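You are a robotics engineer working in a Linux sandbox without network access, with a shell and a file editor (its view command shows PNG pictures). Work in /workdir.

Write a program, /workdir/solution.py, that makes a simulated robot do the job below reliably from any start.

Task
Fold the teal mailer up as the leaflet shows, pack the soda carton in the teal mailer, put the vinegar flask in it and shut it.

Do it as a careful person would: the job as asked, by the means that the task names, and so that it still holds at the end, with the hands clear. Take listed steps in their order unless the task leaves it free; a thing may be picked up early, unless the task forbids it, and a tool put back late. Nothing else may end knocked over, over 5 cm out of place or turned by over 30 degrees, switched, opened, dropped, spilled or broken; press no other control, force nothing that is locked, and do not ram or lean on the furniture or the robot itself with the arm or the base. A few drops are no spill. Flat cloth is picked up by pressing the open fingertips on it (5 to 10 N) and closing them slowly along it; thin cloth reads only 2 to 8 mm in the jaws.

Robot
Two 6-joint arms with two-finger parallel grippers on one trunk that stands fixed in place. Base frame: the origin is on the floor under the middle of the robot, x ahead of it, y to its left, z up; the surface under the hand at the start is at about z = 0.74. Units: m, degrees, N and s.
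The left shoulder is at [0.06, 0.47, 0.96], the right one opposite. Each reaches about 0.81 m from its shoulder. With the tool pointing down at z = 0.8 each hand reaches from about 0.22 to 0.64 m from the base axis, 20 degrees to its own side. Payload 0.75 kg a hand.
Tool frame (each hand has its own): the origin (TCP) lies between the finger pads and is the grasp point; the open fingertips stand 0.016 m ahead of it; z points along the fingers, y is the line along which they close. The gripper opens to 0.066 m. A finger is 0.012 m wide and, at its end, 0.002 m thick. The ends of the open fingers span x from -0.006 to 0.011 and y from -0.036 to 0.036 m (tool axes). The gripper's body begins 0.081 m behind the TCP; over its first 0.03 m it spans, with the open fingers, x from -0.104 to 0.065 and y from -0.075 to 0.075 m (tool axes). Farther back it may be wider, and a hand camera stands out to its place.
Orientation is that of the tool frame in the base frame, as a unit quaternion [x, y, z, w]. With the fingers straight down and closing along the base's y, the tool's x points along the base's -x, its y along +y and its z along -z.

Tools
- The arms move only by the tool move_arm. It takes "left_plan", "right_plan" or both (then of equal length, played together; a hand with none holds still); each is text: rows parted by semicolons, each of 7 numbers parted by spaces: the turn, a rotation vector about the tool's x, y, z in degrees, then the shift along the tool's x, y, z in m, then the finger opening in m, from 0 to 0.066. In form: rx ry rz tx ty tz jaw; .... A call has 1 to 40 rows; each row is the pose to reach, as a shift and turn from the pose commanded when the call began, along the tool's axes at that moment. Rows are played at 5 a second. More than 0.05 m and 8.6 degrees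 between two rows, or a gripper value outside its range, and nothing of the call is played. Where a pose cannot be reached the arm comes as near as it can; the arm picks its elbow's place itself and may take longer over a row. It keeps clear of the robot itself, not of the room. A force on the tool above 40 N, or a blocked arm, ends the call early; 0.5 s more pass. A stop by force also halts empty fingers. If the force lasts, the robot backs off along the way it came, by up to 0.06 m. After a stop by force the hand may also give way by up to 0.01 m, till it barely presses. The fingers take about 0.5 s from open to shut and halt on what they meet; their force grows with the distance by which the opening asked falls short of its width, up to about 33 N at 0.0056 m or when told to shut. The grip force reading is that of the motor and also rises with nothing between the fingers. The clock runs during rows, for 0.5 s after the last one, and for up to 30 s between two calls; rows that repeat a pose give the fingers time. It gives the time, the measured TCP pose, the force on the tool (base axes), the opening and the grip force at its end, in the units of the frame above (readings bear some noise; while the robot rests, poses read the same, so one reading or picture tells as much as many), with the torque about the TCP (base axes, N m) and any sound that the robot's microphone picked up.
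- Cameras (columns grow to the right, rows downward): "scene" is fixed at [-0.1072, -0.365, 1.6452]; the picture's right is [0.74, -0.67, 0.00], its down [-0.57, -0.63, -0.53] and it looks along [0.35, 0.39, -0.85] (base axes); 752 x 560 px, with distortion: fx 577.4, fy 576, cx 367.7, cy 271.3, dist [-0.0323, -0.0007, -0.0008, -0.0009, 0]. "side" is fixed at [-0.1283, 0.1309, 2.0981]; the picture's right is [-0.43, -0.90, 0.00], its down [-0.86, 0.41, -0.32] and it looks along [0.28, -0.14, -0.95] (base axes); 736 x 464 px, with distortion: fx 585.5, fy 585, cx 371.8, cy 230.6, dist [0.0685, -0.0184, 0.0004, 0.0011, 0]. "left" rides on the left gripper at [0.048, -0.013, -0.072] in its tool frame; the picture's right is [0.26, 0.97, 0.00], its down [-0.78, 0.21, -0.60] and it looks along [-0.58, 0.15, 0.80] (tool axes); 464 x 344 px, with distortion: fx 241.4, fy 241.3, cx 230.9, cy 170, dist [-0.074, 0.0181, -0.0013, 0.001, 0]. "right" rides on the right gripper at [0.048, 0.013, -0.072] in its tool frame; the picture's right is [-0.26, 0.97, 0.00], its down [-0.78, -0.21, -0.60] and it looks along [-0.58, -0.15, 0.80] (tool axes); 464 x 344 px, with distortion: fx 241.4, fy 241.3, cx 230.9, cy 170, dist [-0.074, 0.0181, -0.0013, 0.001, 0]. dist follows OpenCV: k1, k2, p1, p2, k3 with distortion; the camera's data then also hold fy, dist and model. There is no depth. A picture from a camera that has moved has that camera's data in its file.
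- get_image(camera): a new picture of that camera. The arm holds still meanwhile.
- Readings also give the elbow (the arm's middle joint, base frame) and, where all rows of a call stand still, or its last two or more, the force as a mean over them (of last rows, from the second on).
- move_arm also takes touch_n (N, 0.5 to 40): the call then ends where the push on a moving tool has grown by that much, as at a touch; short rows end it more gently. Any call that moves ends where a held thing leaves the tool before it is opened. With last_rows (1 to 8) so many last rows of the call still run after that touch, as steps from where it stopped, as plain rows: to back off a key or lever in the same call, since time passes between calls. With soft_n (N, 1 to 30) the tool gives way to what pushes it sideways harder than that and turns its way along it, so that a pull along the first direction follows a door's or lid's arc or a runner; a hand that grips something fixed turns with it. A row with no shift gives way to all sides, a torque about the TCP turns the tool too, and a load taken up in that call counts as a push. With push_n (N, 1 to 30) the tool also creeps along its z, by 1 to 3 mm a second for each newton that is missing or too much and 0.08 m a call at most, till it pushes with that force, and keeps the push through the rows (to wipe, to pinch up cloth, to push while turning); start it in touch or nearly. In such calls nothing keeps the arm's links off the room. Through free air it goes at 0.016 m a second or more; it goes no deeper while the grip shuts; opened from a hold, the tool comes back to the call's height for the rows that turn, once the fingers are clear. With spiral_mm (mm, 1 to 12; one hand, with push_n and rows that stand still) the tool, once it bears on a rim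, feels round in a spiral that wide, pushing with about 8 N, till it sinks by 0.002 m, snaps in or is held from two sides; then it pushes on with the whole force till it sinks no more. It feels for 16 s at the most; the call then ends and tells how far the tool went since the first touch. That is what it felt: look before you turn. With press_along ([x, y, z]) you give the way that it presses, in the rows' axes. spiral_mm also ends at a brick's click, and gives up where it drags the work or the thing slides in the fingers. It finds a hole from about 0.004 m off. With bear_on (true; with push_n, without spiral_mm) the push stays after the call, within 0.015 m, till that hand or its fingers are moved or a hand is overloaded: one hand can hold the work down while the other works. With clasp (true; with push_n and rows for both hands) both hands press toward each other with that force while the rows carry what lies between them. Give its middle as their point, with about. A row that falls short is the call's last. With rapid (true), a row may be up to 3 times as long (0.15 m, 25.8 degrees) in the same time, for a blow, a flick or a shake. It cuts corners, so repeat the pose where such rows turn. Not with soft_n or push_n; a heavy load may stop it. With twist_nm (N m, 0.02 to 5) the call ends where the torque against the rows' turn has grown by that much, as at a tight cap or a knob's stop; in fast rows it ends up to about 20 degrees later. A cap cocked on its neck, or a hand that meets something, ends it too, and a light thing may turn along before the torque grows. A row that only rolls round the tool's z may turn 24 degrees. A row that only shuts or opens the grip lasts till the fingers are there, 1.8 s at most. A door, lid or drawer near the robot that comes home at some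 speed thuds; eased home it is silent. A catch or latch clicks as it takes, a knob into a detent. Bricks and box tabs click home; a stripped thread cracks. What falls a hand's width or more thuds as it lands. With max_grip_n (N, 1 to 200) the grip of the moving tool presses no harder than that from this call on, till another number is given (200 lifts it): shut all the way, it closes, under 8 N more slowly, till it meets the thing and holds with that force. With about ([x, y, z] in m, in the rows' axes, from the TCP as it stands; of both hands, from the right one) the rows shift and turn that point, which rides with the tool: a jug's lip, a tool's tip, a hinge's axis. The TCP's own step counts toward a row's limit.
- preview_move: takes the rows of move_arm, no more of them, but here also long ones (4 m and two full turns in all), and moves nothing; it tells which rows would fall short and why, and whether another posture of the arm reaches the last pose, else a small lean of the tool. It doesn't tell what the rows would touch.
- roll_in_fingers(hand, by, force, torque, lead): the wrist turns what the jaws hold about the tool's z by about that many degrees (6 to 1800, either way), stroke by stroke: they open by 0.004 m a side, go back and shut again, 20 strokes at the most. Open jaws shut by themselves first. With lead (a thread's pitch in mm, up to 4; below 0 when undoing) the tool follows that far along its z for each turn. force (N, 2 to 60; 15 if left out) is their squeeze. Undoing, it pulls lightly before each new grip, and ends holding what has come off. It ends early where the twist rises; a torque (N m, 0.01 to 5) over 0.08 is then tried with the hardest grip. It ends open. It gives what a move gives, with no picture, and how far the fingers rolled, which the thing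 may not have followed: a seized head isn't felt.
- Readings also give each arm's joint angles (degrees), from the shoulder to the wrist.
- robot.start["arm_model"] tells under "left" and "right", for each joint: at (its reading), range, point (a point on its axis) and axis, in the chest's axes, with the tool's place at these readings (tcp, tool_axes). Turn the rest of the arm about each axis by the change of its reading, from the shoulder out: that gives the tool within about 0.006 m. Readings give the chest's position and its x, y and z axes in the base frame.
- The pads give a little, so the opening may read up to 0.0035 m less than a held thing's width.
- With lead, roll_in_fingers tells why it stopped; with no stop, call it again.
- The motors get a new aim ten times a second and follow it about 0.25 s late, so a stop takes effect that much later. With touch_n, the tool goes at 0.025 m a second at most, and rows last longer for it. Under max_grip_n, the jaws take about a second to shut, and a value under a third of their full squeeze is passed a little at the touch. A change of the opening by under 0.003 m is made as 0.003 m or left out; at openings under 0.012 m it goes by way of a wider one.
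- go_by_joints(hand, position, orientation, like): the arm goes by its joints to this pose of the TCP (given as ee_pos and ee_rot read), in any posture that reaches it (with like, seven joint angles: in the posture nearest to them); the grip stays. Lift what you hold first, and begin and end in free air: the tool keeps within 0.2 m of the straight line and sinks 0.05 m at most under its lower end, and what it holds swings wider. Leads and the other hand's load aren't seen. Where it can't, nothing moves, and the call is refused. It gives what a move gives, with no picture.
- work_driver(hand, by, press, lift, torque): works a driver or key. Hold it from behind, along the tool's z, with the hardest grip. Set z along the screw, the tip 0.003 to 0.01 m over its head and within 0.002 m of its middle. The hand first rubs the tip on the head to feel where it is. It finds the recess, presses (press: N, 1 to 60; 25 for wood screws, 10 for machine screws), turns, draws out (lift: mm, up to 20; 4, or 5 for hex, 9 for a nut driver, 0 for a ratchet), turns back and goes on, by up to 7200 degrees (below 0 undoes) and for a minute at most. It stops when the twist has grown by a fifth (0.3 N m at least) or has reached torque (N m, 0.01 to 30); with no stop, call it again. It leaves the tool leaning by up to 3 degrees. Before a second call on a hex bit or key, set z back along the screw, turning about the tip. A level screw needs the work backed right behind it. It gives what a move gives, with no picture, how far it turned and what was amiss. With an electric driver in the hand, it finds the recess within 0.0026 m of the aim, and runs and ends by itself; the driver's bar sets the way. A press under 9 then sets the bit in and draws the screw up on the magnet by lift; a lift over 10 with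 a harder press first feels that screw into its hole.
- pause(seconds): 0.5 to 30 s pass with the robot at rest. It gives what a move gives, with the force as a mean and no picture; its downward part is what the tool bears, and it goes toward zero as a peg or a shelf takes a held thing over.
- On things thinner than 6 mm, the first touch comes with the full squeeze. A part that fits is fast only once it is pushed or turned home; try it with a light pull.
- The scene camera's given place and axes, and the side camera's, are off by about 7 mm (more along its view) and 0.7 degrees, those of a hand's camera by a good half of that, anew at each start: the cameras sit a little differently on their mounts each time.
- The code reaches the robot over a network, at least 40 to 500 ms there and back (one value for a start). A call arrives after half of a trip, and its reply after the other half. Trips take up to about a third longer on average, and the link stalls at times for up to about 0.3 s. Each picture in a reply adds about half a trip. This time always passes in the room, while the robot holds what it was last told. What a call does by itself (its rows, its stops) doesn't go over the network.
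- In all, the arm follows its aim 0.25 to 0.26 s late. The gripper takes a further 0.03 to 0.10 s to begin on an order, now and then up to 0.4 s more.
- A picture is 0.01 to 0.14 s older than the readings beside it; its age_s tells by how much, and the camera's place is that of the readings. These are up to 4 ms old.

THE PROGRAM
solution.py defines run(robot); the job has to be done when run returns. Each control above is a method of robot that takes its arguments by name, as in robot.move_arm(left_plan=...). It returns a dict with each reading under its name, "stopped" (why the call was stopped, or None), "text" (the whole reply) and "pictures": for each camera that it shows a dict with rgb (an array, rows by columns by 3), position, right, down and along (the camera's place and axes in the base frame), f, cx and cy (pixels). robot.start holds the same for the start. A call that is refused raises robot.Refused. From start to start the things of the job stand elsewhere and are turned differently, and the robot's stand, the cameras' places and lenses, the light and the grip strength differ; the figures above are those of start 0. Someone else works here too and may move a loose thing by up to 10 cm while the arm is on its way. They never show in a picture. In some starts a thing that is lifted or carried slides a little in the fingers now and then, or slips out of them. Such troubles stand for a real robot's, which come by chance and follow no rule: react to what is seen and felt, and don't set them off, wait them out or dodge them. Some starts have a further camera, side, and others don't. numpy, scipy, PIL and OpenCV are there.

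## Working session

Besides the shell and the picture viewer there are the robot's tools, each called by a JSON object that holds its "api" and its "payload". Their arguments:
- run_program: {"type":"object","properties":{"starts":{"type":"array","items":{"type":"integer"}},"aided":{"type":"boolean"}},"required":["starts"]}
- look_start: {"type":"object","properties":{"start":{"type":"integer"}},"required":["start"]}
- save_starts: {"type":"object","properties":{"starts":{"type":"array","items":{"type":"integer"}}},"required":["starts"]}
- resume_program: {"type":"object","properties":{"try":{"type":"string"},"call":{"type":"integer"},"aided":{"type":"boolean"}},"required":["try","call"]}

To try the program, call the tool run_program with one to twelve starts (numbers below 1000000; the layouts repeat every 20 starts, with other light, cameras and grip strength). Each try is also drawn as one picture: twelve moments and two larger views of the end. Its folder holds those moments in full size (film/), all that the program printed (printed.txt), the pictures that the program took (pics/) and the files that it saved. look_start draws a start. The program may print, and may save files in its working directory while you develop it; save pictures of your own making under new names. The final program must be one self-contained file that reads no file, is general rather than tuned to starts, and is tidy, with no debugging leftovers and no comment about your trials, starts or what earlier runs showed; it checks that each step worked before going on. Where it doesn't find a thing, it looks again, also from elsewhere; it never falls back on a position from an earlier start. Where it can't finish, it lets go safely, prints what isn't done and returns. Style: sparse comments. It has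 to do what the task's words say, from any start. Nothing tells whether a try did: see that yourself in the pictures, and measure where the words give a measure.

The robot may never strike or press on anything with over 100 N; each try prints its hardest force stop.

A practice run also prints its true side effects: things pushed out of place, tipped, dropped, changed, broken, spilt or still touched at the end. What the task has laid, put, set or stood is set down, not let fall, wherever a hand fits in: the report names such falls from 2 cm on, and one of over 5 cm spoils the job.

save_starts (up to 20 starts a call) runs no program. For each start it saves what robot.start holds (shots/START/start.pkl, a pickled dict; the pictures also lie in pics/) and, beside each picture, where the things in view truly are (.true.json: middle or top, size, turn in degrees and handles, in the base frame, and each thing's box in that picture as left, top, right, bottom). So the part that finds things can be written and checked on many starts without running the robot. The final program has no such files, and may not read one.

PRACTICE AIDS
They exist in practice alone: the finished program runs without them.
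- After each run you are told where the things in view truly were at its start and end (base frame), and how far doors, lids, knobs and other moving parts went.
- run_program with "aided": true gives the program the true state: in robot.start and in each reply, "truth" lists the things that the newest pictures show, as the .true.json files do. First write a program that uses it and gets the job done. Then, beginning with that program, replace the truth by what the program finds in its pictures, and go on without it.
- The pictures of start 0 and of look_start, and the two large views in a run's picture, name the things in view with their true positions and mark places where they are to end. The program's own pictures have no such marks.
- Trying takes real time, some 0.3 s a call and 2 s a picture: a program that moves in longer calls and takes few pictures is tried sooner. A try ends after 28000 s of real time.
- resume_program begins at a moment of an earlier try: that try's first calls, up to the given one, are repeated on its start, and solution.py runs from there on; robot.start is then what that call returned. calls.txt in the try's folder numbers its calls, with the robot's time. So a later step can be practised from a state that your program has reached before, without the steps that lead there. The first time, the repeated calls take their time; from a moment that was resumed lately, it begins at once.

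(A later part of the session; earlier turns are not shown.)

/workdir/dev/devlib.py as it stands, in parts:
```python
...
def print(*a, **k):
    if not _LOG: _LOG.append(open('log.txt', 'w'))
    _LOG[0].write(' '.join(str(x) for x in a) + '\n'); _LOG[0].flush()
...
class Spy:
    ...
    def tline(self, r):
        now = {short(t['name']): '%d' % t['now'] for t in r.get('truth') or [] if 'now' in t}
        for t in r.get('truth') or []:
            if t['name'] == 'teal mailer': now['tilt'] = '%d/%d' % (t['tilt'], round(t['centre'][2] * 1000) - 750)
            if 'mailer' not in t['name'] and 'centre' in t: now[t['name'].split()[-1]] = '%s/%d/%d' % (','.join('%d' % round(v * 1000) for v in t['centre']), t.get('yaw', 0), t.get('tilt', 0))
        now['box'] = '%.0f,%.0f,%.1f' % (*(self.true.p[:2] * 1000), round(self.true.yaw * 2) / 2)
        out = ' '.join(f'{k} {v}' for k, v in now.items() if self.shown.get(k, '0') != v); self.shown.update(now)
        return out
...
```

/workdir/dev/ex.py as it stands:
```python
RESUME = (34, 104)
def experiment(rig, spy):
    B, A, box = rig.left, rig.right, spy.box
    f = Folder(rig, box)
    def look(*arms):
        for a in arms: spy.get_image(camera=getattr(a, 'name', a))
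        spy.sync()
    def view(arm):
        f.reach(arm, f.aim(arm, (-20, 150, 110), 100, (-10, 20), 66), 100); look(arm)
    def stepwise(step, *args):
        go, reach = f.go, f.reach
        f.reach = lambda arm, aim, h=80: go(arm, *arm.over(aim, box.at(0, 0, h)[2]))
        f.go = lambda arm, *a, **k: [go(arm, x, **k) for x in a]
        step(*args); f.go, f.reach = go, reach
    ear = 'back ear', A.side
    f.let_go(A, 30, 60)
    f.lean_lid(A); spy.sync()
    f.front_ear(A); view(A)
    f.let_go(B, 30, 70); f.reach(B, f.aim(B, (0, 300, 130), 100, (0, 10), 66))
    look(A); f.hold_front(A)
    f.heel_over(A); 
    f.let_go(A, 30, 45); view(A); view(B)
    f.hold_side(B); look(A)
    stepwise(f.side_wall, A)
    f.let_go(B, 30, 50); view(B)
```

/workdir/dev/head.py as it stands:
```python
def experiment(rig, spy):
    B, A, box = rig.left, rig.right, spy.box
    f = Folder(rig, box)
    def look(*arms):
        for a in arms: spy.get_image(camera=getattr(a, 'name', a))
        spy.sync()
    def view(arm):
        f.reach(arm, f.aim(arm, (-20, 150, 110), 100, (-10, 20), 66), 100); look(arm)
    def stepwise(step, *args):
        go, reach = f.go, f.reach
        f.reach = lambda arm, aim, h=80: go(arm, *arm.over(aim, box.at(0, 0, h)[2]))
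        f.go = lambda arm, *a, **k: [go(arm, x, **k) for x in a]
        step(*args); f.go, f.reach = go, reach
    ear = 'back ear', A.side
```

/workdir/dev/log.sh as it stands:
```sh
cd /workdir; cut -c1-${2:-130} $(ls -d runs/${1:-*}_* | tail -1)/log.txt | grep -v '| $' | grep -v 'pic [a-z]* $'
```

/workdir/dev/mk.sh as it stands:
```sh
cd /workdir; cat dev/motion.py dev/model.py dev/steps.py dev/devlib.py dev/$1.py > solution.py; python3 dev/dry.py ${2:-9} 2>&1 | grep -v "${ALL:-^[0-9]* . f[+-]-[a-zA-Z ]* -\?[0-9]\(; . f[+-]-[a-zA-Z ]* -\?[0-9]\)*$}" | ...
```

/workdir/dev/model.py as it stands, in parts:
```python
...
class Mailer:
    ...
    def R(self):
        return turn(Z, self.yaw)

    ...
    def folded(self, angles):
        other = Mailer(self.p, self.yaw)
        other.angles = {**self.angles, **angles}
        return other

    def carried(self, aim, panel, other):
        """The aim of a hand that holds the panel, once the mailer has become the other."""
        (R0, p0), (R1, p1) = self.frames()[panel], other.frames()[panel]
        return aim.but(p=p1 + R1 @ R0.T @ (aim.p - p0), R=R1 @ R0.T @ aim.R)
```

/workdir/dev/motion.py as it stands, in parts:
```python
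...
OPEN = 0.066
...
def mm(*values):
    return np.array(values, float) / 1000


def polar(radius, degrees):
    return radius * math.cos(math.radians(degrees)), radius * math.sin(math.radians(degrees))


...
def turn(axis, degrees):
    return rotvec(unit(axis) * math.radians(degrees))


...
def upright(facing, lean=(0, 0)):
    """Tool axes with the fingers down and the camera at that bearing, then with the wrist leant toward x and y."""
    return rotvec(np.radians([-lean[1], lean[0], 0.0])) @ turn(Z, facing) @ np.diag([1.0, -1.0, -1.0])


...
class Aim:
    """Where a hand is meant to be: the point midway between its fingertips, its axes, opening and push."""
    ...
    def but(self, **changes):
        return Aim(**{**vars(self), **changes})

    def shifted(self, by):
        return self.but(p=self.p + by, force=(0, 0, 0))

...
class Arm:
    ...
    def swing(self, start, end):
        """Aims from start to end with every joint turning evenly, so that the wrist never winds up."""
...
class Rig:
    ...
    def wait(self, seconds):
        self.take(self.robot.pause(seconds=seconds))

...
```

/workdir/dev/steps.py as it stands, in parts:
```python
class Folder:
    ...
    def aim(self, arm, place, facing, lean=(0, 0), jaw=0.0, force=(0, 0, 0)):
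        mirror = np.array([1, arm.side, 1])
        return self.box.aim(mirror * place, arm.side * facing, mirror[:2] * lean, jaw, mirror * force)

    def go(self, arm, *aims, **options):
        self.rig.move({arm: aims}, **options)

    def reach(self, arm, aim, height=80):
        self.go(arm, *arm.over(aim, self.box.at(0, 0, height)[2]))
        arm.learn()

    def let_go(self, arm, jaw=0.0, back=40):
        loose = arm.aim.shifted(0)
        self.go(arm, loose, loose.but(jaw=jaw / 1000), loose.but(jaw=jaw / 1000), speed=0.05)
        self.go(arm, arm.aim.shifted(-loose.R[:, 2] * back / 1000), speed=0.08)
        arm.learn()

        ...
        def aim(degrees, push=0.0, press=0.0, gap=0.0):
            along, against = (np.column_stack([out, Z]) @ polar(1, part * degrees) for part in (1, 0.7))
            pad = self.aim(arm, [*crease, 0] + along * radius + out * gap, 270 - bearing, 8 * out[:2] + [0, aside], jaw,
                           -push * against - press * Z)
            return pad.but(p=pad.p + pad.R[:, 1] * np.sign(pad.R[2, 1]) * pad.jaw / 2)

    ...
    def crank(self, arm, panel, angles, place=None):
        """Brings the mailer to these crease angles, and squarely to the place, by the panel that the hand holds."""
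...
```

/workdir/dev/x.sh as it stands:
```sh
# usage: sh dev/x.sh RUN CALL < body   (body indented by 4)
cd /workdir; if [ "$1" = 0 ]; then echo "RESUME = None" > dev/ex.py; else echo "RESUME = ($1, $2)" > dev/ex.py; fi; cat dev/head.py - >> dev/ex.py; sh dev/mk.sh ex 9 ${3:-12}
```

```bash
cd /workdir; sh dev/log.sh '*' 150
```

```text
105 r 24,-92,16 e -2,-1,-3 F -1,-2,3 w 29.8/0 | LOW 89 LIW 99 RBE 85 LWT 81 RFE -12 BW 90 FW 87 tilt 0/0 carton 420,328,764/124/0 flask 389,-374,761/-
106 r -6,-92,68 e 2,-1,0 F 5,8,-4 w 29.8/0 | LLW -1 LID -1
107 r 25,-50,130 e 1,1,2 F -4,-9,1 w 0.0/26 | box 357,-1,1.0
108 r 95,-50,121 e -5,6,1 F -10,-10,1 w 0.0/26 | LID -25 BW 83
109 r 25,-50,130 e 0,1,1 F 4,10,-2 w 0.0/26 | LID -9 BW 84 tilt 0/1
110 r -89,-97,30 e -1,-3,-2 F 0,2,4 w 64.0/0 | BW 85 tilt 0/0
111 r -43,-85,30 e -1,-1,-1 F -8,-7,3 w 55.4/1 | LOW 90 RFE 70 FW 91 tilt 0/1 box 358,0,1.5
112 r -47,-64,30 e 3,0,-1 F -4,-7,4 w 27.7/0 | RFE 143 box 359,0,1.5
113 r -57,-64,30 e 4,-1,1 F 8,6,-5 w 9.3/1 | RFE 172 box 359,1,1.5
114 r -39,-86,75 e 1,1,1 F -1,-1,-6 w 62.4/0 | LOW 89 RFE 90 tilt 0/0 box 359,1,1.0
116 pic right LFE 89 LBE 89
117 l -4,90,12 e 3,3,-1 F 4,-6,-5 w 30.2/0 | LIW 98 BW 86 box 358,2,0.5
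119 l 0,300,130 e 2,0,1 F 7,-4,-1 w 64.2/0 | box 358,1,0.5
122 r -56,-45,28 e 1,0,0 F 1,1,3 w 30.4/0 | box 358,2,0.5
123 r -56,-45,28 e 1,-1,0 F -1,-4,3 w 1.8/34 | LID -8 tilt 0/1 box 359,2,0.5
124 r -56,-76,54 e -1,1,0 F 4,5,-2 w 1.8/33 | RFE 89 ROW 41 tilt 42/63 box 357,-21,1.5
125 r -56,-45,28 e 0,1,0 F -4,-9,3 w 1.8/33 | ROW 16 tilt 0/1 box 358,4,0.5
126 r -56,-45,28 e 0,0,0 F -4,-9,2 w 29.8/0 | tilt 0/0 box 359,4,1.0
134 l -15,90,35 e 3,0,1 F -1,-1,4 w 8.4/33 | LIW 99 FW 90 tilt 0/1 box 359,2,1.5
135 l -15,90,35 e 3,0,0 F 3,-3,10 w 8.4/34 | box 360,2,1.5
137 r -12,-228,12 e -1,-2,0 F -5,-2,3 w 0.0/25 | box 360,2,1.0
139 r -12,-203,25 e 3,-3,0 F 2,-2,-4 w 0.0/26 | RWT 1 ROW 21 tilt 0/0 box 360,2,1.5
140 r -12,-187,48 e 5,-5,1 F 0,-3,-4 w 0.0/26 | RIW 6 RWT 7 ROW 28
141 r -12,-169,70 e 7,-4,1 F 1,-3,-4 w 0.0/26 | RIW 9 RWT 10 ROW 40
142 r -12,-143,88 e 5,-2,2 F 1,-2,-4 w 0.0/26 | ROW 56
143 r -12,-114,99 e 4,-2,0 F -4,-7,1 w 0.0/26 | RIW 7 RWT 8 ROW 73 RBE 87 tilt 0/1
144 r -12,-83,99 e 3,-2,0 F -4,-8,1 w 0.0/26 | ROW 90 RFE 90 RBE 90
145 r -12,-77,89 e 3,0,0 F -5,-9,3 w 14.3/0 | RIW 12 RWT 28
146 r -12,-85,73 e 1,2,2 F 1,1,5 w 50.6/0 | RWT 49 tilt 0/0 box 360,3,1.5
147 r -12,-84,57 e 2,1,2 F 1,1,5 w 53.7/1 | RWT 75 RIW 11 ROW 88 RBE 89 box 360,2,1.5
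148 r -12,-82,44 e 1,3,3 F -5,-8,4 w 43.3/0 | RWT 98 ROW 89
149 r -12,-81,33 e 2,4,4 F -4,-6,4 w 35.6/1 | RIW 31
150 r -12,-83,21 e 2,3,3 F -3,-4,4 w 30.6/0 | RIW 52 RFE 89 box 360,3,1.5
151 r -12,-84,12 e 2,2,5 F -4,-8,6 w 25.6/2 | RIW 61 box 360,2,1.5
152 r -12,-86,12 e 3,3,5 F 5,6,1 w 22.0/24 | RIW 72 RWT 90 box 360,3,1.5
153 r -12,-90,12 e 3,3,5 F 7,9,-2 w 15.7/12 | RIW 96 RWT 74
154 r -12,-90,12 e 3,-1,4 F 5,7,0 w 8.3/24 | ROW 90 RIW 110 RWT 69
155 r -12,-90,12 e 3,0,5 F 5,6,-1 w 8.3/24 | box 360,3,1.0
159 r -12,-90,12 e 3,0,5 F 6,7,6 w 8.3/24 | RIW 109 RWT 70
160 l -15,92,35 e 3,2,0 F -2,4,3 w 30.4/0 | LIW 98 tilt 0/1 box 360,3,1.5
162 l -20,150,110 e 3,-2,3 F 6,-7,-2 w 66.0/0 | RWT 71 box 360,2,1.5
```

```bash
cd /workdir; grep -E '^(15[3-9]| )' runs/035_start9/log.txt | cut -c1-150; tail -14 runs/035_start9/calls.txt | tr '\n' ';'
```

```text
153 r -12,-90,12 e 3,3,5 F 7,9,-2 w 15.7/12 | RIW 96 RWT 74
154 r -12,-90,12 e 3,-1,4 F 5,7,0 w 8.3/24 | ROW 90 RIW 110 RWT 69
155 r -12,-90,12 e 3,0,5 F 5,6,-1 w 8.3/24 | box 360,3,1.0
156 r -12,-90,12 e 3,0,5 F 0,0,14 w 8.3/24 | 
157 r -12,-90,12 e 3,0,5 F -1,0,14 w 8.3/24 | 
158 r -12,-90,12 e 3,0,5 F 0,-1,15 w 8.3/25 | 
159 r -12,-90,12 e 3,0,5 F 6,7,6 w 8.3/24 | RIW 109 RWT 70
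150 338.5 s move_arm;151 339.9 s move_arm;152 341.0 s move_arm;153 342.1 s move_arm;154 343.2 s move_arm;155 344.3 s move_arm;156 346.2 s move_arm;157 347.4 s move_arm;158 348.4 s move_arm;159 349.9 s move_arm;160 351.9 s move_arm;161 353.6 s move_arm;162 358.2 s move_arm;163 358.6 s get_image;
```

```bash
cd /workdir; sh dev/x.sh 35 156 40 <<'EOF'
    seat = B.aim if 0 else A.aim
    f.go(A, seat.but(jaw=0.0085), seat.but(jaw=0.0085), yielding=True)
    rig.wait(1)
    f.go(A, seat, seat, max_grip_n=6, yielding=True)
    f.go(A, seat.but(force=-5 * Z), max_grip_n=200, yielding=True)
    f.let_go(B, 30, 50); view(B)
    for t in spy.truth.values():
        if 'mailer' not in t['name']: print(t)
EOF
```

```text
dry ok 13 s 164 calls
```

{"api": "resume_program", "payload": {"try": "035_start9", "call": 156, "aided": true}}

```text
start 9: the program ran to its end; ended at 362 s after 8 calls; force stops 0; side effects: ck box right side is still touched; ck box right inner is still touched; picture: runs/036_start9/film.png
truly, at the start (base frame, m): teal mailer middle [0.342, -0.02, 0.75], turned -90.0 degrees; soda carton middle [0.42, 0.328, 0.764], turned 124.0 degrees; teal mailer inside top [0.346, -0.02, 0.752], turned -90.0 degrees; vinegar flask middle [0.389, -0.374, 0.761], turned -18.0 degrees; teal mailer left wall top middle [0.342, 0.136, 0.75], turned to -0.0 degrees (shut 90.0, open 0.0); teal mailer left inner wall middle [0.342, 0.168, 0.75], turned to -0.0 degrees (shut 90.0, open 0.0); teal mailer left outer wall middle [0.342, 0.103, 0.75], turned to 0.0 degrees (shut 90.0, open 0.0); teal mailer left front ear middle [0.257, 0.095, 0.75], turned to -0.0 degrees (shut 90.0, open 0.0); teal mailer left back ear middle [0.427, 0.095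, 0.75], turned to 0.0 degrees (shut 90.0, open 0.0); teal mailer right inner wall middle [0.342, -0.208, 0.75], turned to -0.0 degrees (shut 90.0, open 0.0); teal mailer right wall top middle [0.342, -0.176, 0.75], turned to -0.0 degrees (shut 90.0, open 0.0); teal mailer right back ear middle [0.427, -0.135, 0.75], turned to 0.0 degrees (shut 90.0, open 0.0); teal mailer right outer wall middle [0.342, -0.143, 0.75], turned to 0.0 degrees (shut 90.0, open 0.0); teal mailer front wall middle [0.256, -0.02, 0.75], turned to 0.0 degrees (shut 90.0, open 0.0); teal mailer back wall middle [0.428, -0.02, 0.75], turned to -0.0 degrees (shut 90.0, open 0.0); teal mailer right lid wing middle [0.513, -0.124, 0.75], turned to 0.0 degrees (shut 90.0, open 0.0)
truly, at the end (base frame, m): teal mailer middle [0.359, 0.0, 0.751], turned -89.0 degrees; soda carton middle [0.42, 0.328, 0.764], turned 124.0 degrees; teal mailer inside top [0.363, 0.0, 0.752], turned -89.0 degrees; vinegar flask middle [0.389, -0.374, 0.761], turned -18.0 degrees; teal mailer right front ear middle [0.33, -0.091, 0.779], turned to 89.5 degrees (shut 90.0, open 0.0); teal mailer right outer wall middle [0.361, -0.093, 0.781], turned to 89.9 degrees (shut 90.0, open 0.0); teal mailer right inner wall middle [0.361, -0.087, 0.782], turned to 101.0 degrees (shut 90.0, open 0.0); teal mailer right wall top middle [0.361, -0.09, 0.811], turned to 79.4 degrees (shut 90.0, open 0.0); teal mailer right back ear middle [0.395, -0.089, 0.78], turned to 89.5 degrees (shut 90.0, open 0.0); teal mailer left wall top middle [0.357, 0.09, 0.81], turned to 81.3 degrees (shut 90.0, open 0.0); teal mailer front wall middle [0.303, -0.001, 0.78], turned to 90.6 degrees (shut 90.0, open 0.0); teal mailer left lid wing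 middle [0.429, 0.106, 0.864], turned to -1.4 degrees (shut 90.0, open 0.0); cleaning kit board middle [0.42, -0.02, 0.744], turned -90.0 degrees; teal mailer left outer wall middle [0.357, 0.094, 0.78], turned to 89.6 degrees (shut 90.0, open 0.0); teal mailer left inner wall middle [0.357, 0.086, 0.782], turned to 97.9 degrees (shut 90.0, open 0.0); teal mailer back wall middle [0.417, 0.001, 0.78], turned to 86.6 degrees (shut 90.0, open 0.0)
truly, parts that move: teal mailer left wall top turns from 90 (shut) to 0 (open) degrees: -0 at the start, -0 to 81.3 on the way, 81.3 at the end; teal mailer left inner wall turns from 90 (shut) to 0 (open) degrees: -0 at the start, -0 to 99.5 on the way, 97.9 at the end; teal mailer left outer wall turns from 90 (shut) to 0 (open) degrees: 0 at the start, 0 to 90 on the way, 89.6 at the end; teal mailer left front ear turns from 90 (shut) to 0 (open) degrees: -0 at the start, -0 to 89.6 on the way, 89.5 at the end; teal mailer left back ear turns from 90 (shut) to 0 (open) degrees: 0 at the start, 0 to 0 on the way, 0 at the end; teal mailer right inner wall turns from 90 (shut) to 0 (open) degrees: -0 at the start, -0 to 110.3 on the way, 101 at the end; teal mailer right wall top turns from 90 (shut) to 0 (open) degrees: -0 at the start, -0 to 98.4 on the way, 79.4 at the end; teal mailer right back ear turns from 90 (shut) to 0 (open) degrees: 0 at the start, 0 to 92.7 on the way, 89.5 at the end
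```

```bash
cd /workdir; cut -c1-250 runs/036_start9/log.txt
```

```text
157 r -12,-90,12 e -3,-1,-5 F 0,0,5 w 9.0/5 | RFE 89 ROW 89 RIW 101 LWT 81 LIW 99 LFE 89 LOW 89 RWT 79 RBE 89 FW 90 LLW -1 tilt 0/0 carton 420,328,764/124/0 flask 389,-374,761/-18/0 board 420,-20,744/-90/0 box 359,2,1.0
159 r -12,-90,12 e -3,-2,-5 F 1,0,4 w 9.0/5 | RIW 100
160 r -12,-90,12 e -3,-1,-5 F 2,7,-4 w 8.2/33 | RIW 101 tilt 0/1
161 l -15,92,35 e 2,1,0 F -2,3,3 w 30.4/0 | LIW 97 box 359,1,1.0
162 l -22,92,85 e 0,0,-1 F 1,0,-5 w 30.4/0 | box 359,0,1.5
163 l -20,150,110 e 3,-1,3 F 5,-6,-2 w 66.0/0 | 
164 pic left 
{'name': 'soda carton', 'centre': [0.42, 0.328, 0.764], 'size': [0.09, 0.055, 0.03], 'yaw': 124.0, 'tilt': 0, 'foot_top_z': [0.749, 0.779]}
{'name': 'vinegar flask', 'centre': [0.389, -0.374, 0.761], 'size': [0.096, 0.046, 0.024], 'yaw': -18.0, 'tilt': 0, 'foot_top_z': [0.749, 0.773]}
{'name': 'cleaning kit board', 'centre': [0.42, -0.02, 0.744], 'size': [0.8, 0.41, 0.009], 'yaw': -90.0, 'tilt': 0, 'foot_top_z': [0.74, 0.749]}
```

```bash
cd /workdir
sed -i "s/'%d' % t\['now'\]/'%d' % round(t['now'])/" dev/devlib.py
sh dev/x.sh 36 159 40 <<'EOF'
    seat = A.aim
    f.go(A, seat.but(jaw=0.016), max_grip_n=200)
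    up = seat.shifted(mm(0, 0, 15)).but(jaw=0.016)
    f.go(A, up)
    f.go(A, up.but(jaw=0), up.but(jaw=0), max_grip_n=7, yielding=True)
    rig.wait(0.5)
    f.go(A, seat.shifted(mm(0, 0, 5)).but(force=-8 * Z), speed=0.02, yielding=True)
    f.go(A, seat.but(force=-10 * Z), speed=0.02, yielding=True)
    rig.wait(6)
    f.go(A, seat.but(jaw=0.016, force=0 * Z), max_grip_n=200)
    f.let_go(A, 30, 70); f.let_go(B, 30, 50); view(B); view(A)
EOF
```

```text
dry ok 31 s 175 calls
```

{"api": "resume_program", "payload": {"try": "036_start9", "call": 159, "aided": true}}

```text
start 9: the program ran to its end; ended at 387 s after 16 calls; force stops 0; side effects: none; picture: runs/037_start9/film.png
truly, at the start (base frame, m): teal mailer middle [0.342, -0.02, 0.75], turned -90.0 degrees; soda carton middle [0.42, 0.328, 0.764], turned 124.0 degrees; teal mailer inside top [0.346, -0.02, 0.752], turned -90.0 degrees; vinegar flask middle [0.389, -0.374, 0.761], turned -18.0 degrees; teal mailer left wall top middle [0.342, 0.136, 0.75], turned to -0.0 degrees (shut 90.0, open 0.0); teal mailer left inner wall middle [0.342, 0.168, 0.75], turned to -0.0 degrees (shut 90.0, open 0.0); teal mailer left outer wall middle [0.342, 0.103, 0.75], turned to 0.0 degrees (shut 90.0, open 0.0); teal mailer left front ear middle [0.257, 0.095, 0.75], turned to -0.0 degrees (shut 90.0, open 0.0); teal mailer left back ear middle [0.427, 0.095, 0.75], turned to 0.0 degrees (shut 90.0, open 0.0); teal mailer right inner wall middle [0.342, -0.208, 0.75], turned to -0.0 degrees (shut 90.0, open 0.0); teal mailer right wall top middle [0.342, -0.176, 0.75], turned to -0.0 degrees (shut 90.0, open 0.0); teal mailer right back ear middle [0.427, -0.135, 0.75], turned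 to 0.0 degrees (shut 90.0, open 0.0); teal mailer right outer wall middle [0.342, -0.143, 0.75], turned to 0.0 degrees (shut 90.0, open 0.0); teal mailer front wall middle [0.256, -0.02, 0.75], turned to 0.0 degrees (shut 90.0, open 0.0); teal mailer back wall middle [0.428, -0.02, 0.75], turned to -0.0 degrees (shut 90.0, open 0.0); teal mailer right lid wing middle [0.513, -0.124, 0.75], turned to 0.0 degrees (shut 90.0, open 0.0)
truly, at the end (base frame, m): teal mailer middle [0.36, 0.002, 0.75], turned -88.0 degrees; soda carton middle [0.42, 0.328, 0.764], turned 124.0 degrees; teal mailer inside top [0.364, 0.002, 0.752], turned -88.0 degrees; vinegar flask middle [0.389, -0.373, 0.761], turned -18.0 degrees; teal mailer left wall top middle [0.358, 0.093, 0.81], turned to 81.4 degrees (shut 90.0, open 0.0); teal mailer right wall top middle [0.363, -0.088, 0.81], turned to 82.5 degrees (shut 90.0, open 0.0); teal mailer left lid wing middle [0.425, 0.108, 0.864], turned to -1.4 degrees (shut 90.0, open 0.0); teal mailer right lid wing middle [0.43, -0.099, 0.864], turned to 0.0 degrees (shut 90.0, open 0.0); teal mailer left outer wall middle [0.358, 0.096, 0.78], turned to 89.6 degrees (shut 90.0, open 0.0); teal mailer right outer wall middle [0.363, -0.091, 0.78], turned to 89.6 degrees (shut 90.0, open 0.0); teal mailer left front ear middle [0.327, 0.092, 0.778], turned to 89.5 degrees (shut 90.0, open 0.0); teal mailer right front ear middle [0.332, -0.089, 0.778], turned to 89.5 degrees (shut 90.0, open 0.0); teal mailer left inner wall middle [0.358, 0.089, 0.782], turned to 97.8 degrees (shut 90.0, open 0.0); teal mailer right inner wall middle [0.363, -0.084, 0.781], turned to 96.8 degrees (shut 90.0, open 0.0); teal mailer left back ear middle [0.39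, 0.093, 0.779], turned to 89.5 degrees (shut 90.0, open 0.0); teal mailer right back ear middle [0.395, -0.087, 0.779], turned to 89.5 degrees (shut 90.0, open 0.0)
truly, parts that move: teal mailer left wall top turns from 90 (shut) to 0 (open) degrees: -0 at the start, -0 to 81.5 on the way, 81.4 at the end; teal mailer left inner wall turns from 90 (shut) to 0 (open) degrees: -0 at the start, -0 to 99.1 on the way, 97.8 at the end; teal mailer left outer wall turns from 90 (shut) to 0 (open) degrees: 0 at the start, 0 to 89.9 on the way, 89.6 at the end; teal mailer left front ear turns from 90 (shut) to 0 (open) degrees: -0 at the start, -0 to 89.5 on the way, 89.5 at the end; teal mailer left back ear turns from 90 (shut) to 0 (open) degrees: 0 at the start, 0 to 89.5 on the way, 89.5 at the end; teal mailer right inner wall turns from 90 (shut) to 0 (open) degrees: -0 at the start, -0 to 110.3 on the way, 96.8 at the end; teal mailer right wall top turns from 90 (shut) to 0 (open) degrees: -0 at the start, -0 to 82.5 on the way, 82.5 at the end; teal mailer right back ear turns from 90 (shut) to 0 (open) degrees: 0 at the start, 0 to 89.5 on the way, 89.5 at the end
```

```bash
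cd /workdir; cut -c1-150 runs/037_start9/log.txt;  python3 dev/mont.py last 2 1.0 'p*'
```

```text
160 r -12,-90,12 e -5,-3,-7 F 0,1,4 w 16.2/0 | RFE 90 LWT 81 ROW 90 RIW 100 LIW 99 LFE 90 LOW 90 RWT 80 FW 91 LLW -1 BW 87 tilt 0/0 carton 420,328,764
161 r -12,-90,27 e 0,0,0 F 0,0,-6 w 16.0/0 | RIW 98 LWT 82 RWT 81 tilt 1/2
   !! heard : click, click
162 r -12,-90,27 e 2,-1,1 F 4,6,0 w 8.6/19 | RWT 82
164 r -12,-90,17 e 3,0,9 F -2,-3,24 w 8.6/19 | tilt 0/0 box 360,2,1.5
165 r -12,-90,12 e 3,0,12 F -7,-10,27 w 8.8/20 | 
167 r -12,-90,12 e 0,-3,-4 F 1,1,1 w 15.7/0 | RIW 97 BW 89 flask 389,-373,761/-18/0
168 r -12,-90,12 e -1,-3,-5 F 1,2,2 w 29.7/0 | 
169 r -17,-90,82 e 2,0,1 F 1,2,-6 w 29.7/0 | 
170 l -15,92,35 e 3,2,0 F -2,2,2 w 30.4/0 | LWT 81 LIW 98
171 l -22,92,85 e -1,0,-1 F 0,0,-5 w 30.4/0 | LID -9
172 l -20,150,110 e 3,-2,3 F 7,-6,-3 w 66.0/0 | 
173 pic left RBE 90
174 r -20,-150,110 e 0,-1,-1 F 6,5,-2 w 63.7/0 | 
175 pic right LBE 90
```

View /tmp/a.png

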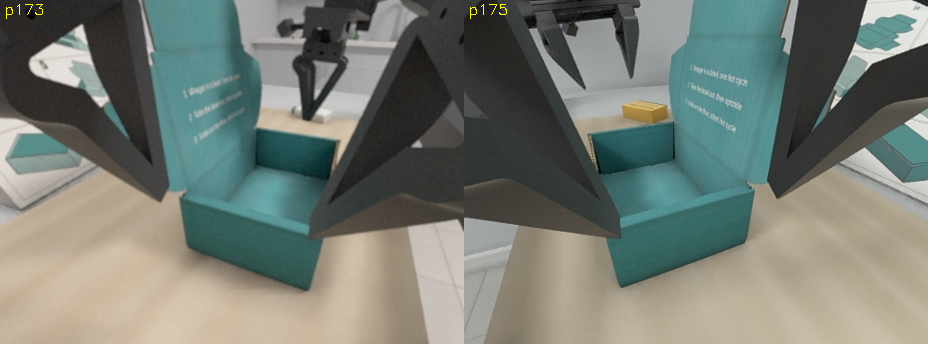

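```bash
cd /workdir
sh dev/x.sh 37 175 40 <<'EOF'
    for arm, name, y, w in ((B, 'soda carton', 30, 0.055), (A, 'vinegar flask', 34, 0.046)):
        t = spy.truth[name]
        other = A if arm is B else B
        f.reach(other, f.aim(other, (0, 300, 130), 100, (0, 10), 66))
        facing = arm.side * ((arm.side * t['yaw'] - 10) % 180 + 10)
        grip = Aim([*t['centre'][:2], 0.749 + 0.008], turn(Z, facing) @ upright(0, (-8, 0)), OPEN)
        f.reach(arm, grip.shifted(mm(0, 0, 45)), 110); look(arm)
        f.go(arm, grip, speed=0.06)
        f.go(arm, grip.but(jaw=0), max_grip_n=10)
        f.go(arm, arm.aim.shifted(mm(0, 0, 15)), speed=0.06); look(arm); rig.wait(1)
        put = f.aim(arm, (2, y, 11), 0, (-8, 0))
        near = f.aim(arm, (-10, 200, 25), 0, (-8, 0))
        f.go(arm, *arm.swing(arm.aim, near), near.shifted(mm(0, 0, 60)), f.aim(arm, (-10, y, 85), 0, (-8, 0)), put.shifted(mm(0, 0, 65))); look(arm)
        f.go(arm, put, speed=0.05)
        f.go(arm, put.but(jaw=w + 0.006), max_grip_n=200)
        f.go(arm, arm.aim.shifted(mm(0, 0, 70)), speed=0.08)
        view(arm)
EOF
```

```text
186 l cam-lid 9
201 r cam-lid 9
dry ok 52 s 205 calls
```

{"api": "resume_program", "payload": {"try": "037_start9", "call": 175, "aided": true}}

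```text
start 9: the program ran to its end; ended at 449 s after 30 calls; force stops 0; side effects: none; picture: runs/038_start9/film.png
truly, at the start (base frame, m): teal mailer middle [0.342, -0.02, 0.75], turned -90.0 degrees; soda carton middle [0.42, 0.328, 0.764], turned 124.0 degrees; teal mailer inside top [0.346, -0.02, 0.752], turned -90.0 degrees; vinegar flask middle [0.389, -0.374, 0.761], turned -18.0 degrees; teal mailer left wall top middle [0.342, 0.136, 0.75], turned to -0.0 degrees (shut 90.0, open 0.0); teal mailer left inner wall middle [0.342, 0.168, 0.75], turned to -0.0 degrees (shut 90.0, open 0.0); teal mailer left outer wall middle [0.342, 0.103, 0.75], turned to 0.0 degrees (shut 90.0, open 0.0); teal mailer left front ear middle [0.257, 0.095, 0.75], turned to -0.0 degrees (shut 90.0, open 0.0); teal mailer left back ear middle [0.427, 0.095, 0.75], turned to 0.0 degrees (shut 90.0, open 0.0); teal mailer right inner wall middle [0.342, -0.208, 0.75], turned to -0.0 degrees (shut 90.0, open 0.0); teal mailer right wall top middle [0.342, -0.176, 0.75], turned to -0.0 degrees (shut 90.0, open 0.0); teal mailer right back ear middle [0.427, -0.135, 0.75], turned to 0.0 degrees (shut 90.0, open 0.0); teal mailer right outer wall middle [0.342, -0.143, 0.75], turned to 0.0 degrees (shut 90.0, open 0.0); teal mailer front wall middle [0.256, -0.02, 0.75], turned to 0.0 degrees (shut 90.0, open 0.0); teal mailer back wall middle [0.428, -0.02, 0.75], turned to -0.0 degrees (shut 90.0, open 0.0); teal mailer right lid wing middle [0.513, -0.124, 0.75], turned to 0.0 degrees (shut 90.0, open 0.0)
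truly, at the end (base frame, m): teal mailer middle [0.36, 0.003, 0.75], turned -88.0 degrees; soda carton middle [0.362, 0.036, 0.767], turned 2.0 degrees; teal mailer inside top [0.364, 0.004, 0.752], turned -88.0 degrees; vinegar flask middle [0.362, -0.03, 0.764], turned 1.0 degrees; teal mailer right wall top middle [0.362, -0.087, 0.81], turned to 82.5 degrees (shut 90.0, open 0.0); teal mailer right lid wing middle [0.429, -0.098, 0.865], turned to 0.0 degrees (shut 90.0, open 0.0); teal mailer right outer wall middle [0.362, -0.09, 0.78], turned to 89.6 degrees (shut 90.0, open 0.0); teal mailer right front ear middle [0.331, -0.087, 0.778], turned to 89.5 degrees (shut 90.0, open 0.0); teal mailer right inner wall middle [0.362, -0.083, 0.781], turned to 96.8 degrees (shut 90.0, open 0.0); teal mailer right back ear middle [0.394, -0.086, 0.779], turned to 89.5 degrees (shut 90.0, open 0.0); teal mailer lid middle [0.426, 0.005, 0.864], turned to -8.9 degrees (shut 90.0, open 0.0); teal mailer front wall middle [0.304, 0.002, 0.78], turned to 90.5 degrees (shut 90.0, open 0.0); teal mailer tuck flap middle [0.44, 0.006, 0.943], turned to 0.0 degrees (shut 90.0, open 0.0); teal mailer back wall middle [0.417, 0.005, 0.78], turned to 89.3 degrees (shut 90.0, open 0.0); cleaning kit board middle [0.42, -0.02, 0.744], turned -90.0 degrees; teal mailer left lid wing middle [0.424, 0.109, 0.864], turned to -1.4 degrees (shut 90.0, open 0.0)
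truly, parts that move: teal mailer left wall top turns from 90 (shut) to 0 (open) degrees: -0 at the start, -0 to 81.5 on the way, 81.5 at the end; teal mailer left inner wall turns from 90 (shut) to 0 (open) degrees: -0 at the start, -0 to 99.1 on the way, 97.8 at the end; teal mailer left outer wall turns from 90 (shut) to 0 (open) degrees: 0 at the start, 0 to 89.9 on the way, 89.6 at the end; teal mailer left front ear turns from 90 (shut) to 0 (open) degrees: -0 at the start, -0 to 89.5 on the way, 89.5 at the end; teal mailer left back ear turns from 90 (shut) to 0 (open) degrees: 0 at the start, 0 to 89.5 on the way, 89.5 at the end; teal mailer right inner wall turns from 90 (shut) to 0 (open) degrees: -0 at the start, -0 to 110.3 on the way, 96.8 at the end; teal mailer right wall top turns from 90 (shut) to 0 (open) degrees: -0 at the start, -0 to 82.5 on the way, 82.5 at the end; teal mailer right back ear turns from 90 (shut) to 0 (open) degrees: 0 at the start, 0 to 89.5 on the way, 89.5 at the end
```

```bash
cd /workdir; cut -c1-130 runs/038_start9/log.txt;  python3 dev/mont.py last 4 0.8 'p*'
```

```text
176 r 0,-300,130 e 2,1,1 F -1,1,-3 w 63.7/0 | LWT 81 LLW -1 LOW 90 LFE 90 LIW 98 LBE 90 LID -9 FW 91 BW 89 RWT 82 tilt 0/0 carton 
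177 l 68,324,53 e 3,2,3 F 1,0,4 w 66.0/0 | ROW 90 RIW 97 RFE 90
178 pic left board 420,-20,744/-90/0
179 l 68,324,8 e 1,2,1 F 0,-1,4 w 66.0/0 | 
180 l 68,324,8 e 1,2,1 F 0,0,4 w 53.7/8 | carton 422,329,764/124/0
181 l 68,324,23 e 0,2,-1 F 4,-2,-7 w 53.6/8 | carton 421,329,778/124/0
182 pic left 
184 l 2,30,76 e -1,2,-1 F -7,11,0 w 53.6/8 | carton 361,33,832/2/1
185 pic left carton 362,33,832/2/1
186 l 2,30,11 e 2,2,-1 F 0,-1,4 w 53.7/9 | RBE 90 carton 362,33,768/2/1 box 361,2,1.5
187 l 2,30,11 e 2,2,-1 F 2,-2,-1 w 60.7/0 | LWT 82 carton 362,33,767/2/0
188 l 2,30,81 e 1,3,-2 F 0,0,-5 w 60.7/0 | carton 362,34,767/2/0 box 360,3,1.5
189 l -20,150,110 e 1,0,-1 F 7,-7,-2 w 63.7/0 | box 360,4,1.5
190 pic left 
191 l 0,300,130 e 0,-1,0 F -1,-1,-6 w 63.7/0 | box 360,3,1.5
192 r 21,-377,53 e -2,-2,-2 F 1,1,2 w 63.7/0 | 
193 pic right 
194 r 20,-377,8 e 0,-1,-1 F 2,0,4 w 63.7/0 | 
195 r 20,-377,8 e -1,-1,-2 F 2,1,3 w 45.7/9 | 
196 r 20,-377,23 e -3,-2,-1 F -1,0,-6 w 45.7/8 | flask 388,-374,776/-18/0
197 pic right flask 388,-374,777/-18/0
199 r 2,-34,76 e -1,-2,-1 F -6,-10,1 w 45.7/9 | flask 360,-32,831/2/0
200 pic right flask 361,-31,831/2/0
201 r 2,-34,11 e 0,0,-2 F -1,1,2 w 45.7/9 | flask 362,-30,766/1/1
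202 r 2,-34,11 e 1,-1,-3 F 1,2,3 w 51.6/0 | carton 362,36,767/2/0 flask 362,-29,764/1/0 box 360,5,1.5
203 r 2,-34,81 e 0,1,1 F 0,1,-4 w 51.7/0 | FW 90 flask 362,-30,764/1/0 box 360,3,1.5
204 r -20,-150,110 e 1,2,1 F 5,5,-3 w 63.7/0 | 
205 pic right 
```

View /tmp/a.png

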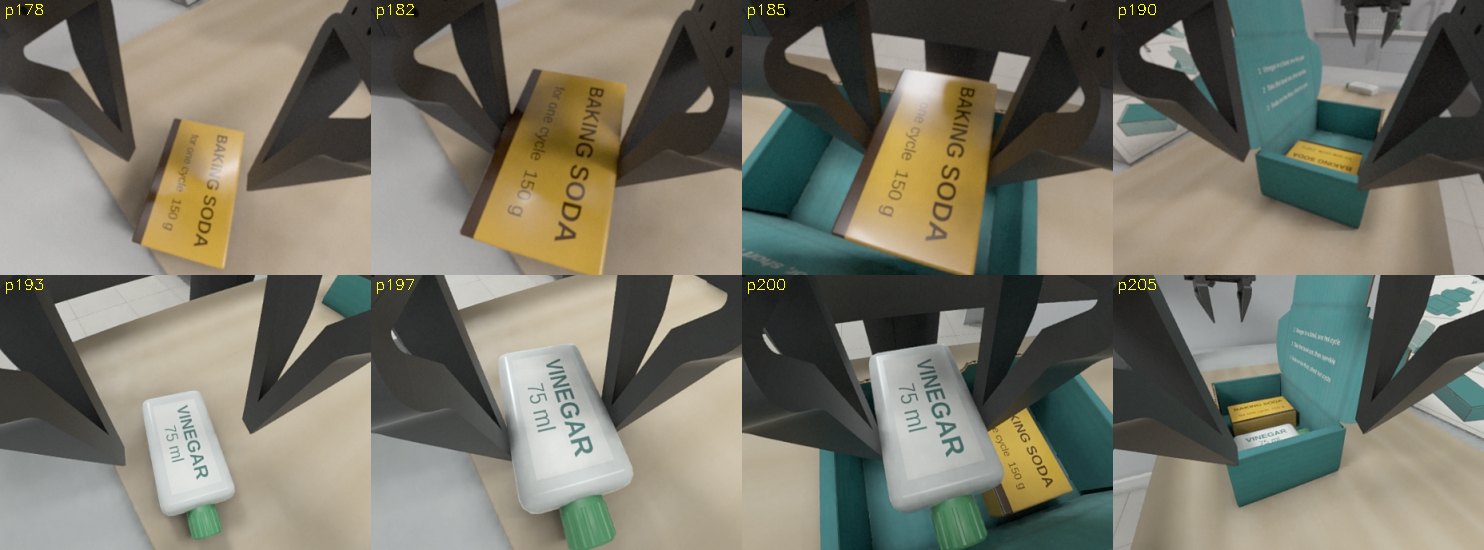

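```bash
cd /workdir
cp dev/ex.py dev/e16_pack.py
cat >> dev/steps.py <<'EOF'

    def hold_tuck(self, arm):
        upright = self.box.folded({'back': 90, 'lid': 0, 'tuck': 0})
        grip = upright.carried(self.aim(arm, (56.5, 45, 190), 90, (0, 15), 44), 'tuck', self.box)
        self.reach(arm, grip.shifted(-grip.R[:, 2] * 0.05), 200)
        self.go(arm, grip, speed=0.06)
        self.go(arm, grip.but(jaw=0))
        self.go(arm, grip.but(jaw=0, force=-6 * Z))

    def wing(self, arm):
        upright = self.box.folded({'back': 90, 'lid': 0})

        def aim(degrees, radius=34, behind=8):
            y, x = polar(radius, degrees)
            jaw = max(0.0, x + behind)
            return upright.carried(self.aim(arm, (56.5 - x + jaw / 2, 82 + y, 124), 270, (0, 50), jaw), 'lid', self.box)

        self.reach(arm, aim(-15, 80), 120)
        self.go(arm, aim(-30, 45), *(aim(degrees) for degrees in (0, 25, 50, 75, 100)), speed=0.06)
        self.box.angles['wing', arm.side] = 170
        self.go(arm, aim(125, 33, 3), aim(150, 32, 2), aim(168, 30, 2), aim(168, 30, 2), speed=0.05)
        self.rig.wait(1)
        self.box.angles['wing', arm.side] = 96
        self.go(arm, aim(140), aim(105), aim(70, 42), aim(35, 70), speed=0.08)
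EOF
sh dev/x.sh 38 205 40 <<'EOF'
    f.hold_tuck(A); view(B)
    f.wing(B); f.let_go(A, 30, 50); view(A)
    f.hold_tuck(B); look(A)
    f.wing(A); view(A)
    f.crank(B, 'tuck', {'tuck': 45, 'lid': -12})
    f.crank(B, 'tuck', {'tuck': 95, 'lid': -15}); look(A)
    rig.wait(5)
    f.crank(B, 'tuck', {'tuck': 55, 'lid': -10})
    f.let_go(B, 30, 45); view(B); look(A)
EOF
```

```text
206 right JOINTS q5min 36 q3min 16 margins [128.  16.   3. 160.  21. 125.]
207 right JOINTS q5min 91 q3min 24 margins [131.  19.  11. 160.  26. 125.]
214 l cam-tuck 5; l f+-wingL -1; l f--lid 0; l f--tuck 1; l f--wingL 1
218 right JOINTS q5min 93 q3min 16 margins [132.  16.   3. 160.  21. 126.]
219 right JOINTS q5min 30 q3min 16 margins [128.  16.   3. 160.  21. 123.]
221 left JOINTS q5min 55 q3min 33 margins [135.  25.  20. 112.  28.  87.]
228 r cam-tuck 5; r f+-lid 0; r f+-tuck 0; r f+-wingR 1; r f--wingR -1
dry ok 86 s 242 calls
```

```bash
cd /workdir; sed -i 's/(56.5, 45, 190), 90, (0, 15), 44/(56.5, 45, 190), 90, (0, 32), 44/; s/270, (0, 50), jaw), .lid./270, (0, 56), jaw), '"'lid'"'/' dev/steps.py; sh dev/mk.sh ex 9
```

```text
234 left JOINTS q5min 10 q3min 103 margins [115.  42.  60.  31.  75.  99.]
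237 left JOINTS q5min 11 q3min 108 margins [116.  44.  61.  34.  81. 100.]
238 left JOINTS q5min 11 q3min 108 margins [121.  53.  70. 105. 115. 159.]
239 left JOINTS q5min 11 q3min 110 margins [120.  56.  64. 107. 113. 161.]
240 left JOINTS q5min 13 q3min 114 margins [119.  60.  59. 113.  96. 134.]
dry ok 86 s 242 calls
```

{"api": "resume_program", "payload": {"try": "038_start9", "call": 205, "aided": true}}

```text
start 9: the program ran to its end; ended at 544 s after 37 calls; force stops 0; side effects: none; picture: runs/039_start9/film.png
truly, at the start (base frame, m): teal mailer middle [0.342, -0.02, 0.75], turned -90.0 degrees; soda carton middle [0.42, 0.328, 0.764], turned 124.0 degrees; teal mailer inside top [0.346, -0.02, 0.752], turned -90.0 degrees; vinegar flask middle [0.389, -0.374, 0.761], turned -18.0 degrees; teal mailer left wall top middle [0.342, 0.136, 0.75], turned to -0.0 degrees (shut 90.0, open 0.0); teal mailer left inner wall middle [0.342, 0.168, 0.75], turned to -0.0 degrees (shut 90.0, open 0.0); teal mailer left outer wall middle [0.342, 0.103, 0.75], turned to 0.0 degrees (shut 90.0, open 0.0); teal mailer left front ear middle [0.257, 0.095, 0.75], turned to -0.0 degrees (shut 90.0, open 0.0); teal mailer left back ear middle [0.427, 0.095, 0.75], turned to 0.0 degrees (shut 90.0, open 0.0); teal mailer right inner wall middle [0.342, -0.208, 0.75], turned to -0.0 degrees (shut 90.0, open 0.0); teal mailer right wall top middle [0.342, -0.176, 0.75], turned to -0.0 degrees (shut 90.0, open 0.0); teal mailer right back ear middle [0.427, -0.135, 0.75], turned to 0.0 degrees (shut 90.0, open 0.0); teal mailer right outer wall middle [0.342, -0.143, 0.75], turned to 0.0 degrees (shut 90.0, open 0.0); teal mailer front wall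 middle [0.256, -0.02, 0.75], turned to 0.0 degrees (shut 90.0, open 0.0); teal mailer back wall middle [0.428, -0.02, 0.75], turned to -0.0 degrees (shut 90.0, open 0.0); teal mailer right lid wing middle [0.513, -0.124, 0.75], turned to 0.0 degrees (shut 90.0, open 0.0)
truly, at the end (base frame, m): teal mailer middle [0.329, 0.001, 0.75], turned -85.0 degrees; soda carton middle [0.329, 0.033, 0.767], turned 6.0 degrees; teal mailer inside top [0.333, 0.002, 0.752], turned -85.0 degrees; vinegar flask middle [0.333, -0.031, 0.764], turned 4.0 degrees; teal mailer left wall top middle [0.321, 0.091, 0.81], turned to 81.5 degrees (shut 90.0, open 0.0); teal mailer left lid wing middle [0.375, 0.106, 0.866], turned to 30.0 degrees (shut 90.0, open 0.0); teal mailer right wall top middle [0.336, -0.089, 0.81], turned to 82.5 degrees (shut 90.0, open 0.0); teal mailer right lid wing middle [0.38, -0.074, 0.868], turned to 96.4 degrees (shut 90.0, open 0.0); teal mailer left outer wall middle [0.321, 0.094, 0.78], turned to 89.6 degrees (shut 90.0, open 0.0); teal mailer left front ear middle [0.29, 0.088, 0.778], turned to 89.5 degrees (shut 90.0, open 0.0); teal mailer left inner wall middle [0.321, 0.087, 0.782], turned to 97.7 degrees (shut 90.0, open 0.0); teal mailer right outer wall middle [0.337, -0.092, 0.78], turned to 89.6 degrees (shut 90.0, open 0.0); teal mailer right front ear middle [0.305, -0.091, 0.778], turned to 89.5 degrees (shut 90.0, open 0.0); teal mailer right inner wall middle [0.336, -0.085, 0.781], turned to 96.7 degrees (shut 90.0, open 0.0); teal mailer right back ear middle [0.368, -0.086, 0.779], turned to 89.5 degrees (shut 90.0, open 0.0); teal mailer lid middle [0.394, 0.007, 0.864], turned to -9.3 degrees (shut 90.0, open 0.0)
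truly, parts that move: teal mailer left wall top turns from 90 (shut) to 0 (open) degrees: -0 at the start, -0 to 81.5 on the way, 81.5 at the end; teal mailer left inner wall turns from 90 (shut) to 0 (open) degrees: -0 at the start, -0 to 97.8 on the way, 97.7 at the end; teal mailer left outer wall turns from 90 (shut) to 0 (open) degrees: 0 at the start, 0 to 89.6 on the way, 89.6 at the end; teal mailer left front ear turns from 90 (shut) to 0 (open) degrees: -0 at the start, -0 to 89.5 on the way, 89.5 at the end; teal mailer left back ear turns from 90 (shut) to 0 (open) degrees: 0 at the start, 0 to 89.5 on the way, 89.5 at the end; teal mailer right inner wall turns from 90 (shut) to 0 (open) degrees: -0 at the start, -0 to 96.8 on the way, 96.7 at the end; teal mailer right wall top turns from 90 (shut) to 0 (open) degrees: -0 at the start, -0 to 82.5 on the way, 82.5 at the end; teal mailer right back ear turns from 90 (shut) to 0 (open) degrees: 0 at the start, 0 to 89.5 on the way, 89.5 at the end
```

```bash
cd /workdir; sh dev/log.sh '*' 200 | sed -E 's/(carton|flask|board) [^ ]+ ?//g';  python3 dev/mont.py last 4 0.7 'p*'
```

```text
206 r 86,-71,230 e 0,0,-1 F -11,-7,-2 w 43.9/0 | LID -9 RWT 82 LLW -1 RBE 90 LWT 82 BW 89 RIW 97 ROW 90 LOW 90 LBE 90 tilt 0/0 box 360,3,1.5
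207 r 79,-45,188 e -1,1,0 F 1,0,3 w 43.9/0 | RFE 90 
210 l -20,150,110 e 0,-2,0 F -5,5,1 w 63.7/0 | LID -10 LFE 90 LIW 98 FW 90
212 l 89,159,119 e 2,1,0 F 1,-1,3 w 0.0/26 | BW 90
213 l 56,76,125 e 15,16,0 F -6,12,3 w 40.6/0 | LLW 64 TF 1 LID -12 box 355,-1,4.5
214 l 66,53,123 e 13,12,0 F -5,9,2 w 8.6/0 | LLW 34 TF 3 LID -15 box 353,-8,4.0
216 l 53,139,126 e 1,0,1 F 8,-4,-5 w 47.3/0 | TF 6 LLW 30 LID -16 BW 89 tilt 1/2 box 331,0,5.5
217 r 79,-45,188 e -7,5,-6 F 0,2,1 w 30.1/0 | TF 0 LID -12 tilt 0/0 box 330,0,5.5
218 r 86,-72,230 e -1,1,2 F 0,0,-5 w 30.1/0 | LID -9
223 l 80,45,188 e 1,-1,0 F 4,-2,5 w 1.8/33 | LID -10
227 r 57,-76,125 e 1,-3,-2 F -7,-8,2 w 40.7/0 | RLW 106 LID -11 BW 90 box 327,2,4.0
228 r 68,-53,123 e 0,-2,-1 F -8,-6,3 w 7.9/1 | RLW 170 TF 2 LID -12 BW 89 box 329,2,5.5
230 r 54,-139,126 e 3,-1,1 F 8,5,-5 w 47.1/0 | RLW 96
233 l 67,44,182 e 1,2,2 F 4,-4,7 w 1.9/33 | TF 43 LID -10 tilt 0/1 box 330,1,5.5
234 l 67,44,166 e 3,2,5 F 1,3,11 w 1.9/33 | TF 95 LID -14 tilt 0/0 box 330,1,6.0
235 pic right TF 96
237 l 61,44,180 e 3,1,2 F -1,1,2 w 1.9/33 | TF 56 LID -11 BW 90 box 328,2,5.0
238 l 61,44,180 e 2,1,2 F 0,-2,-4 w 29.9/0 | TF 54 LID -9 box 329,1,5.0
```

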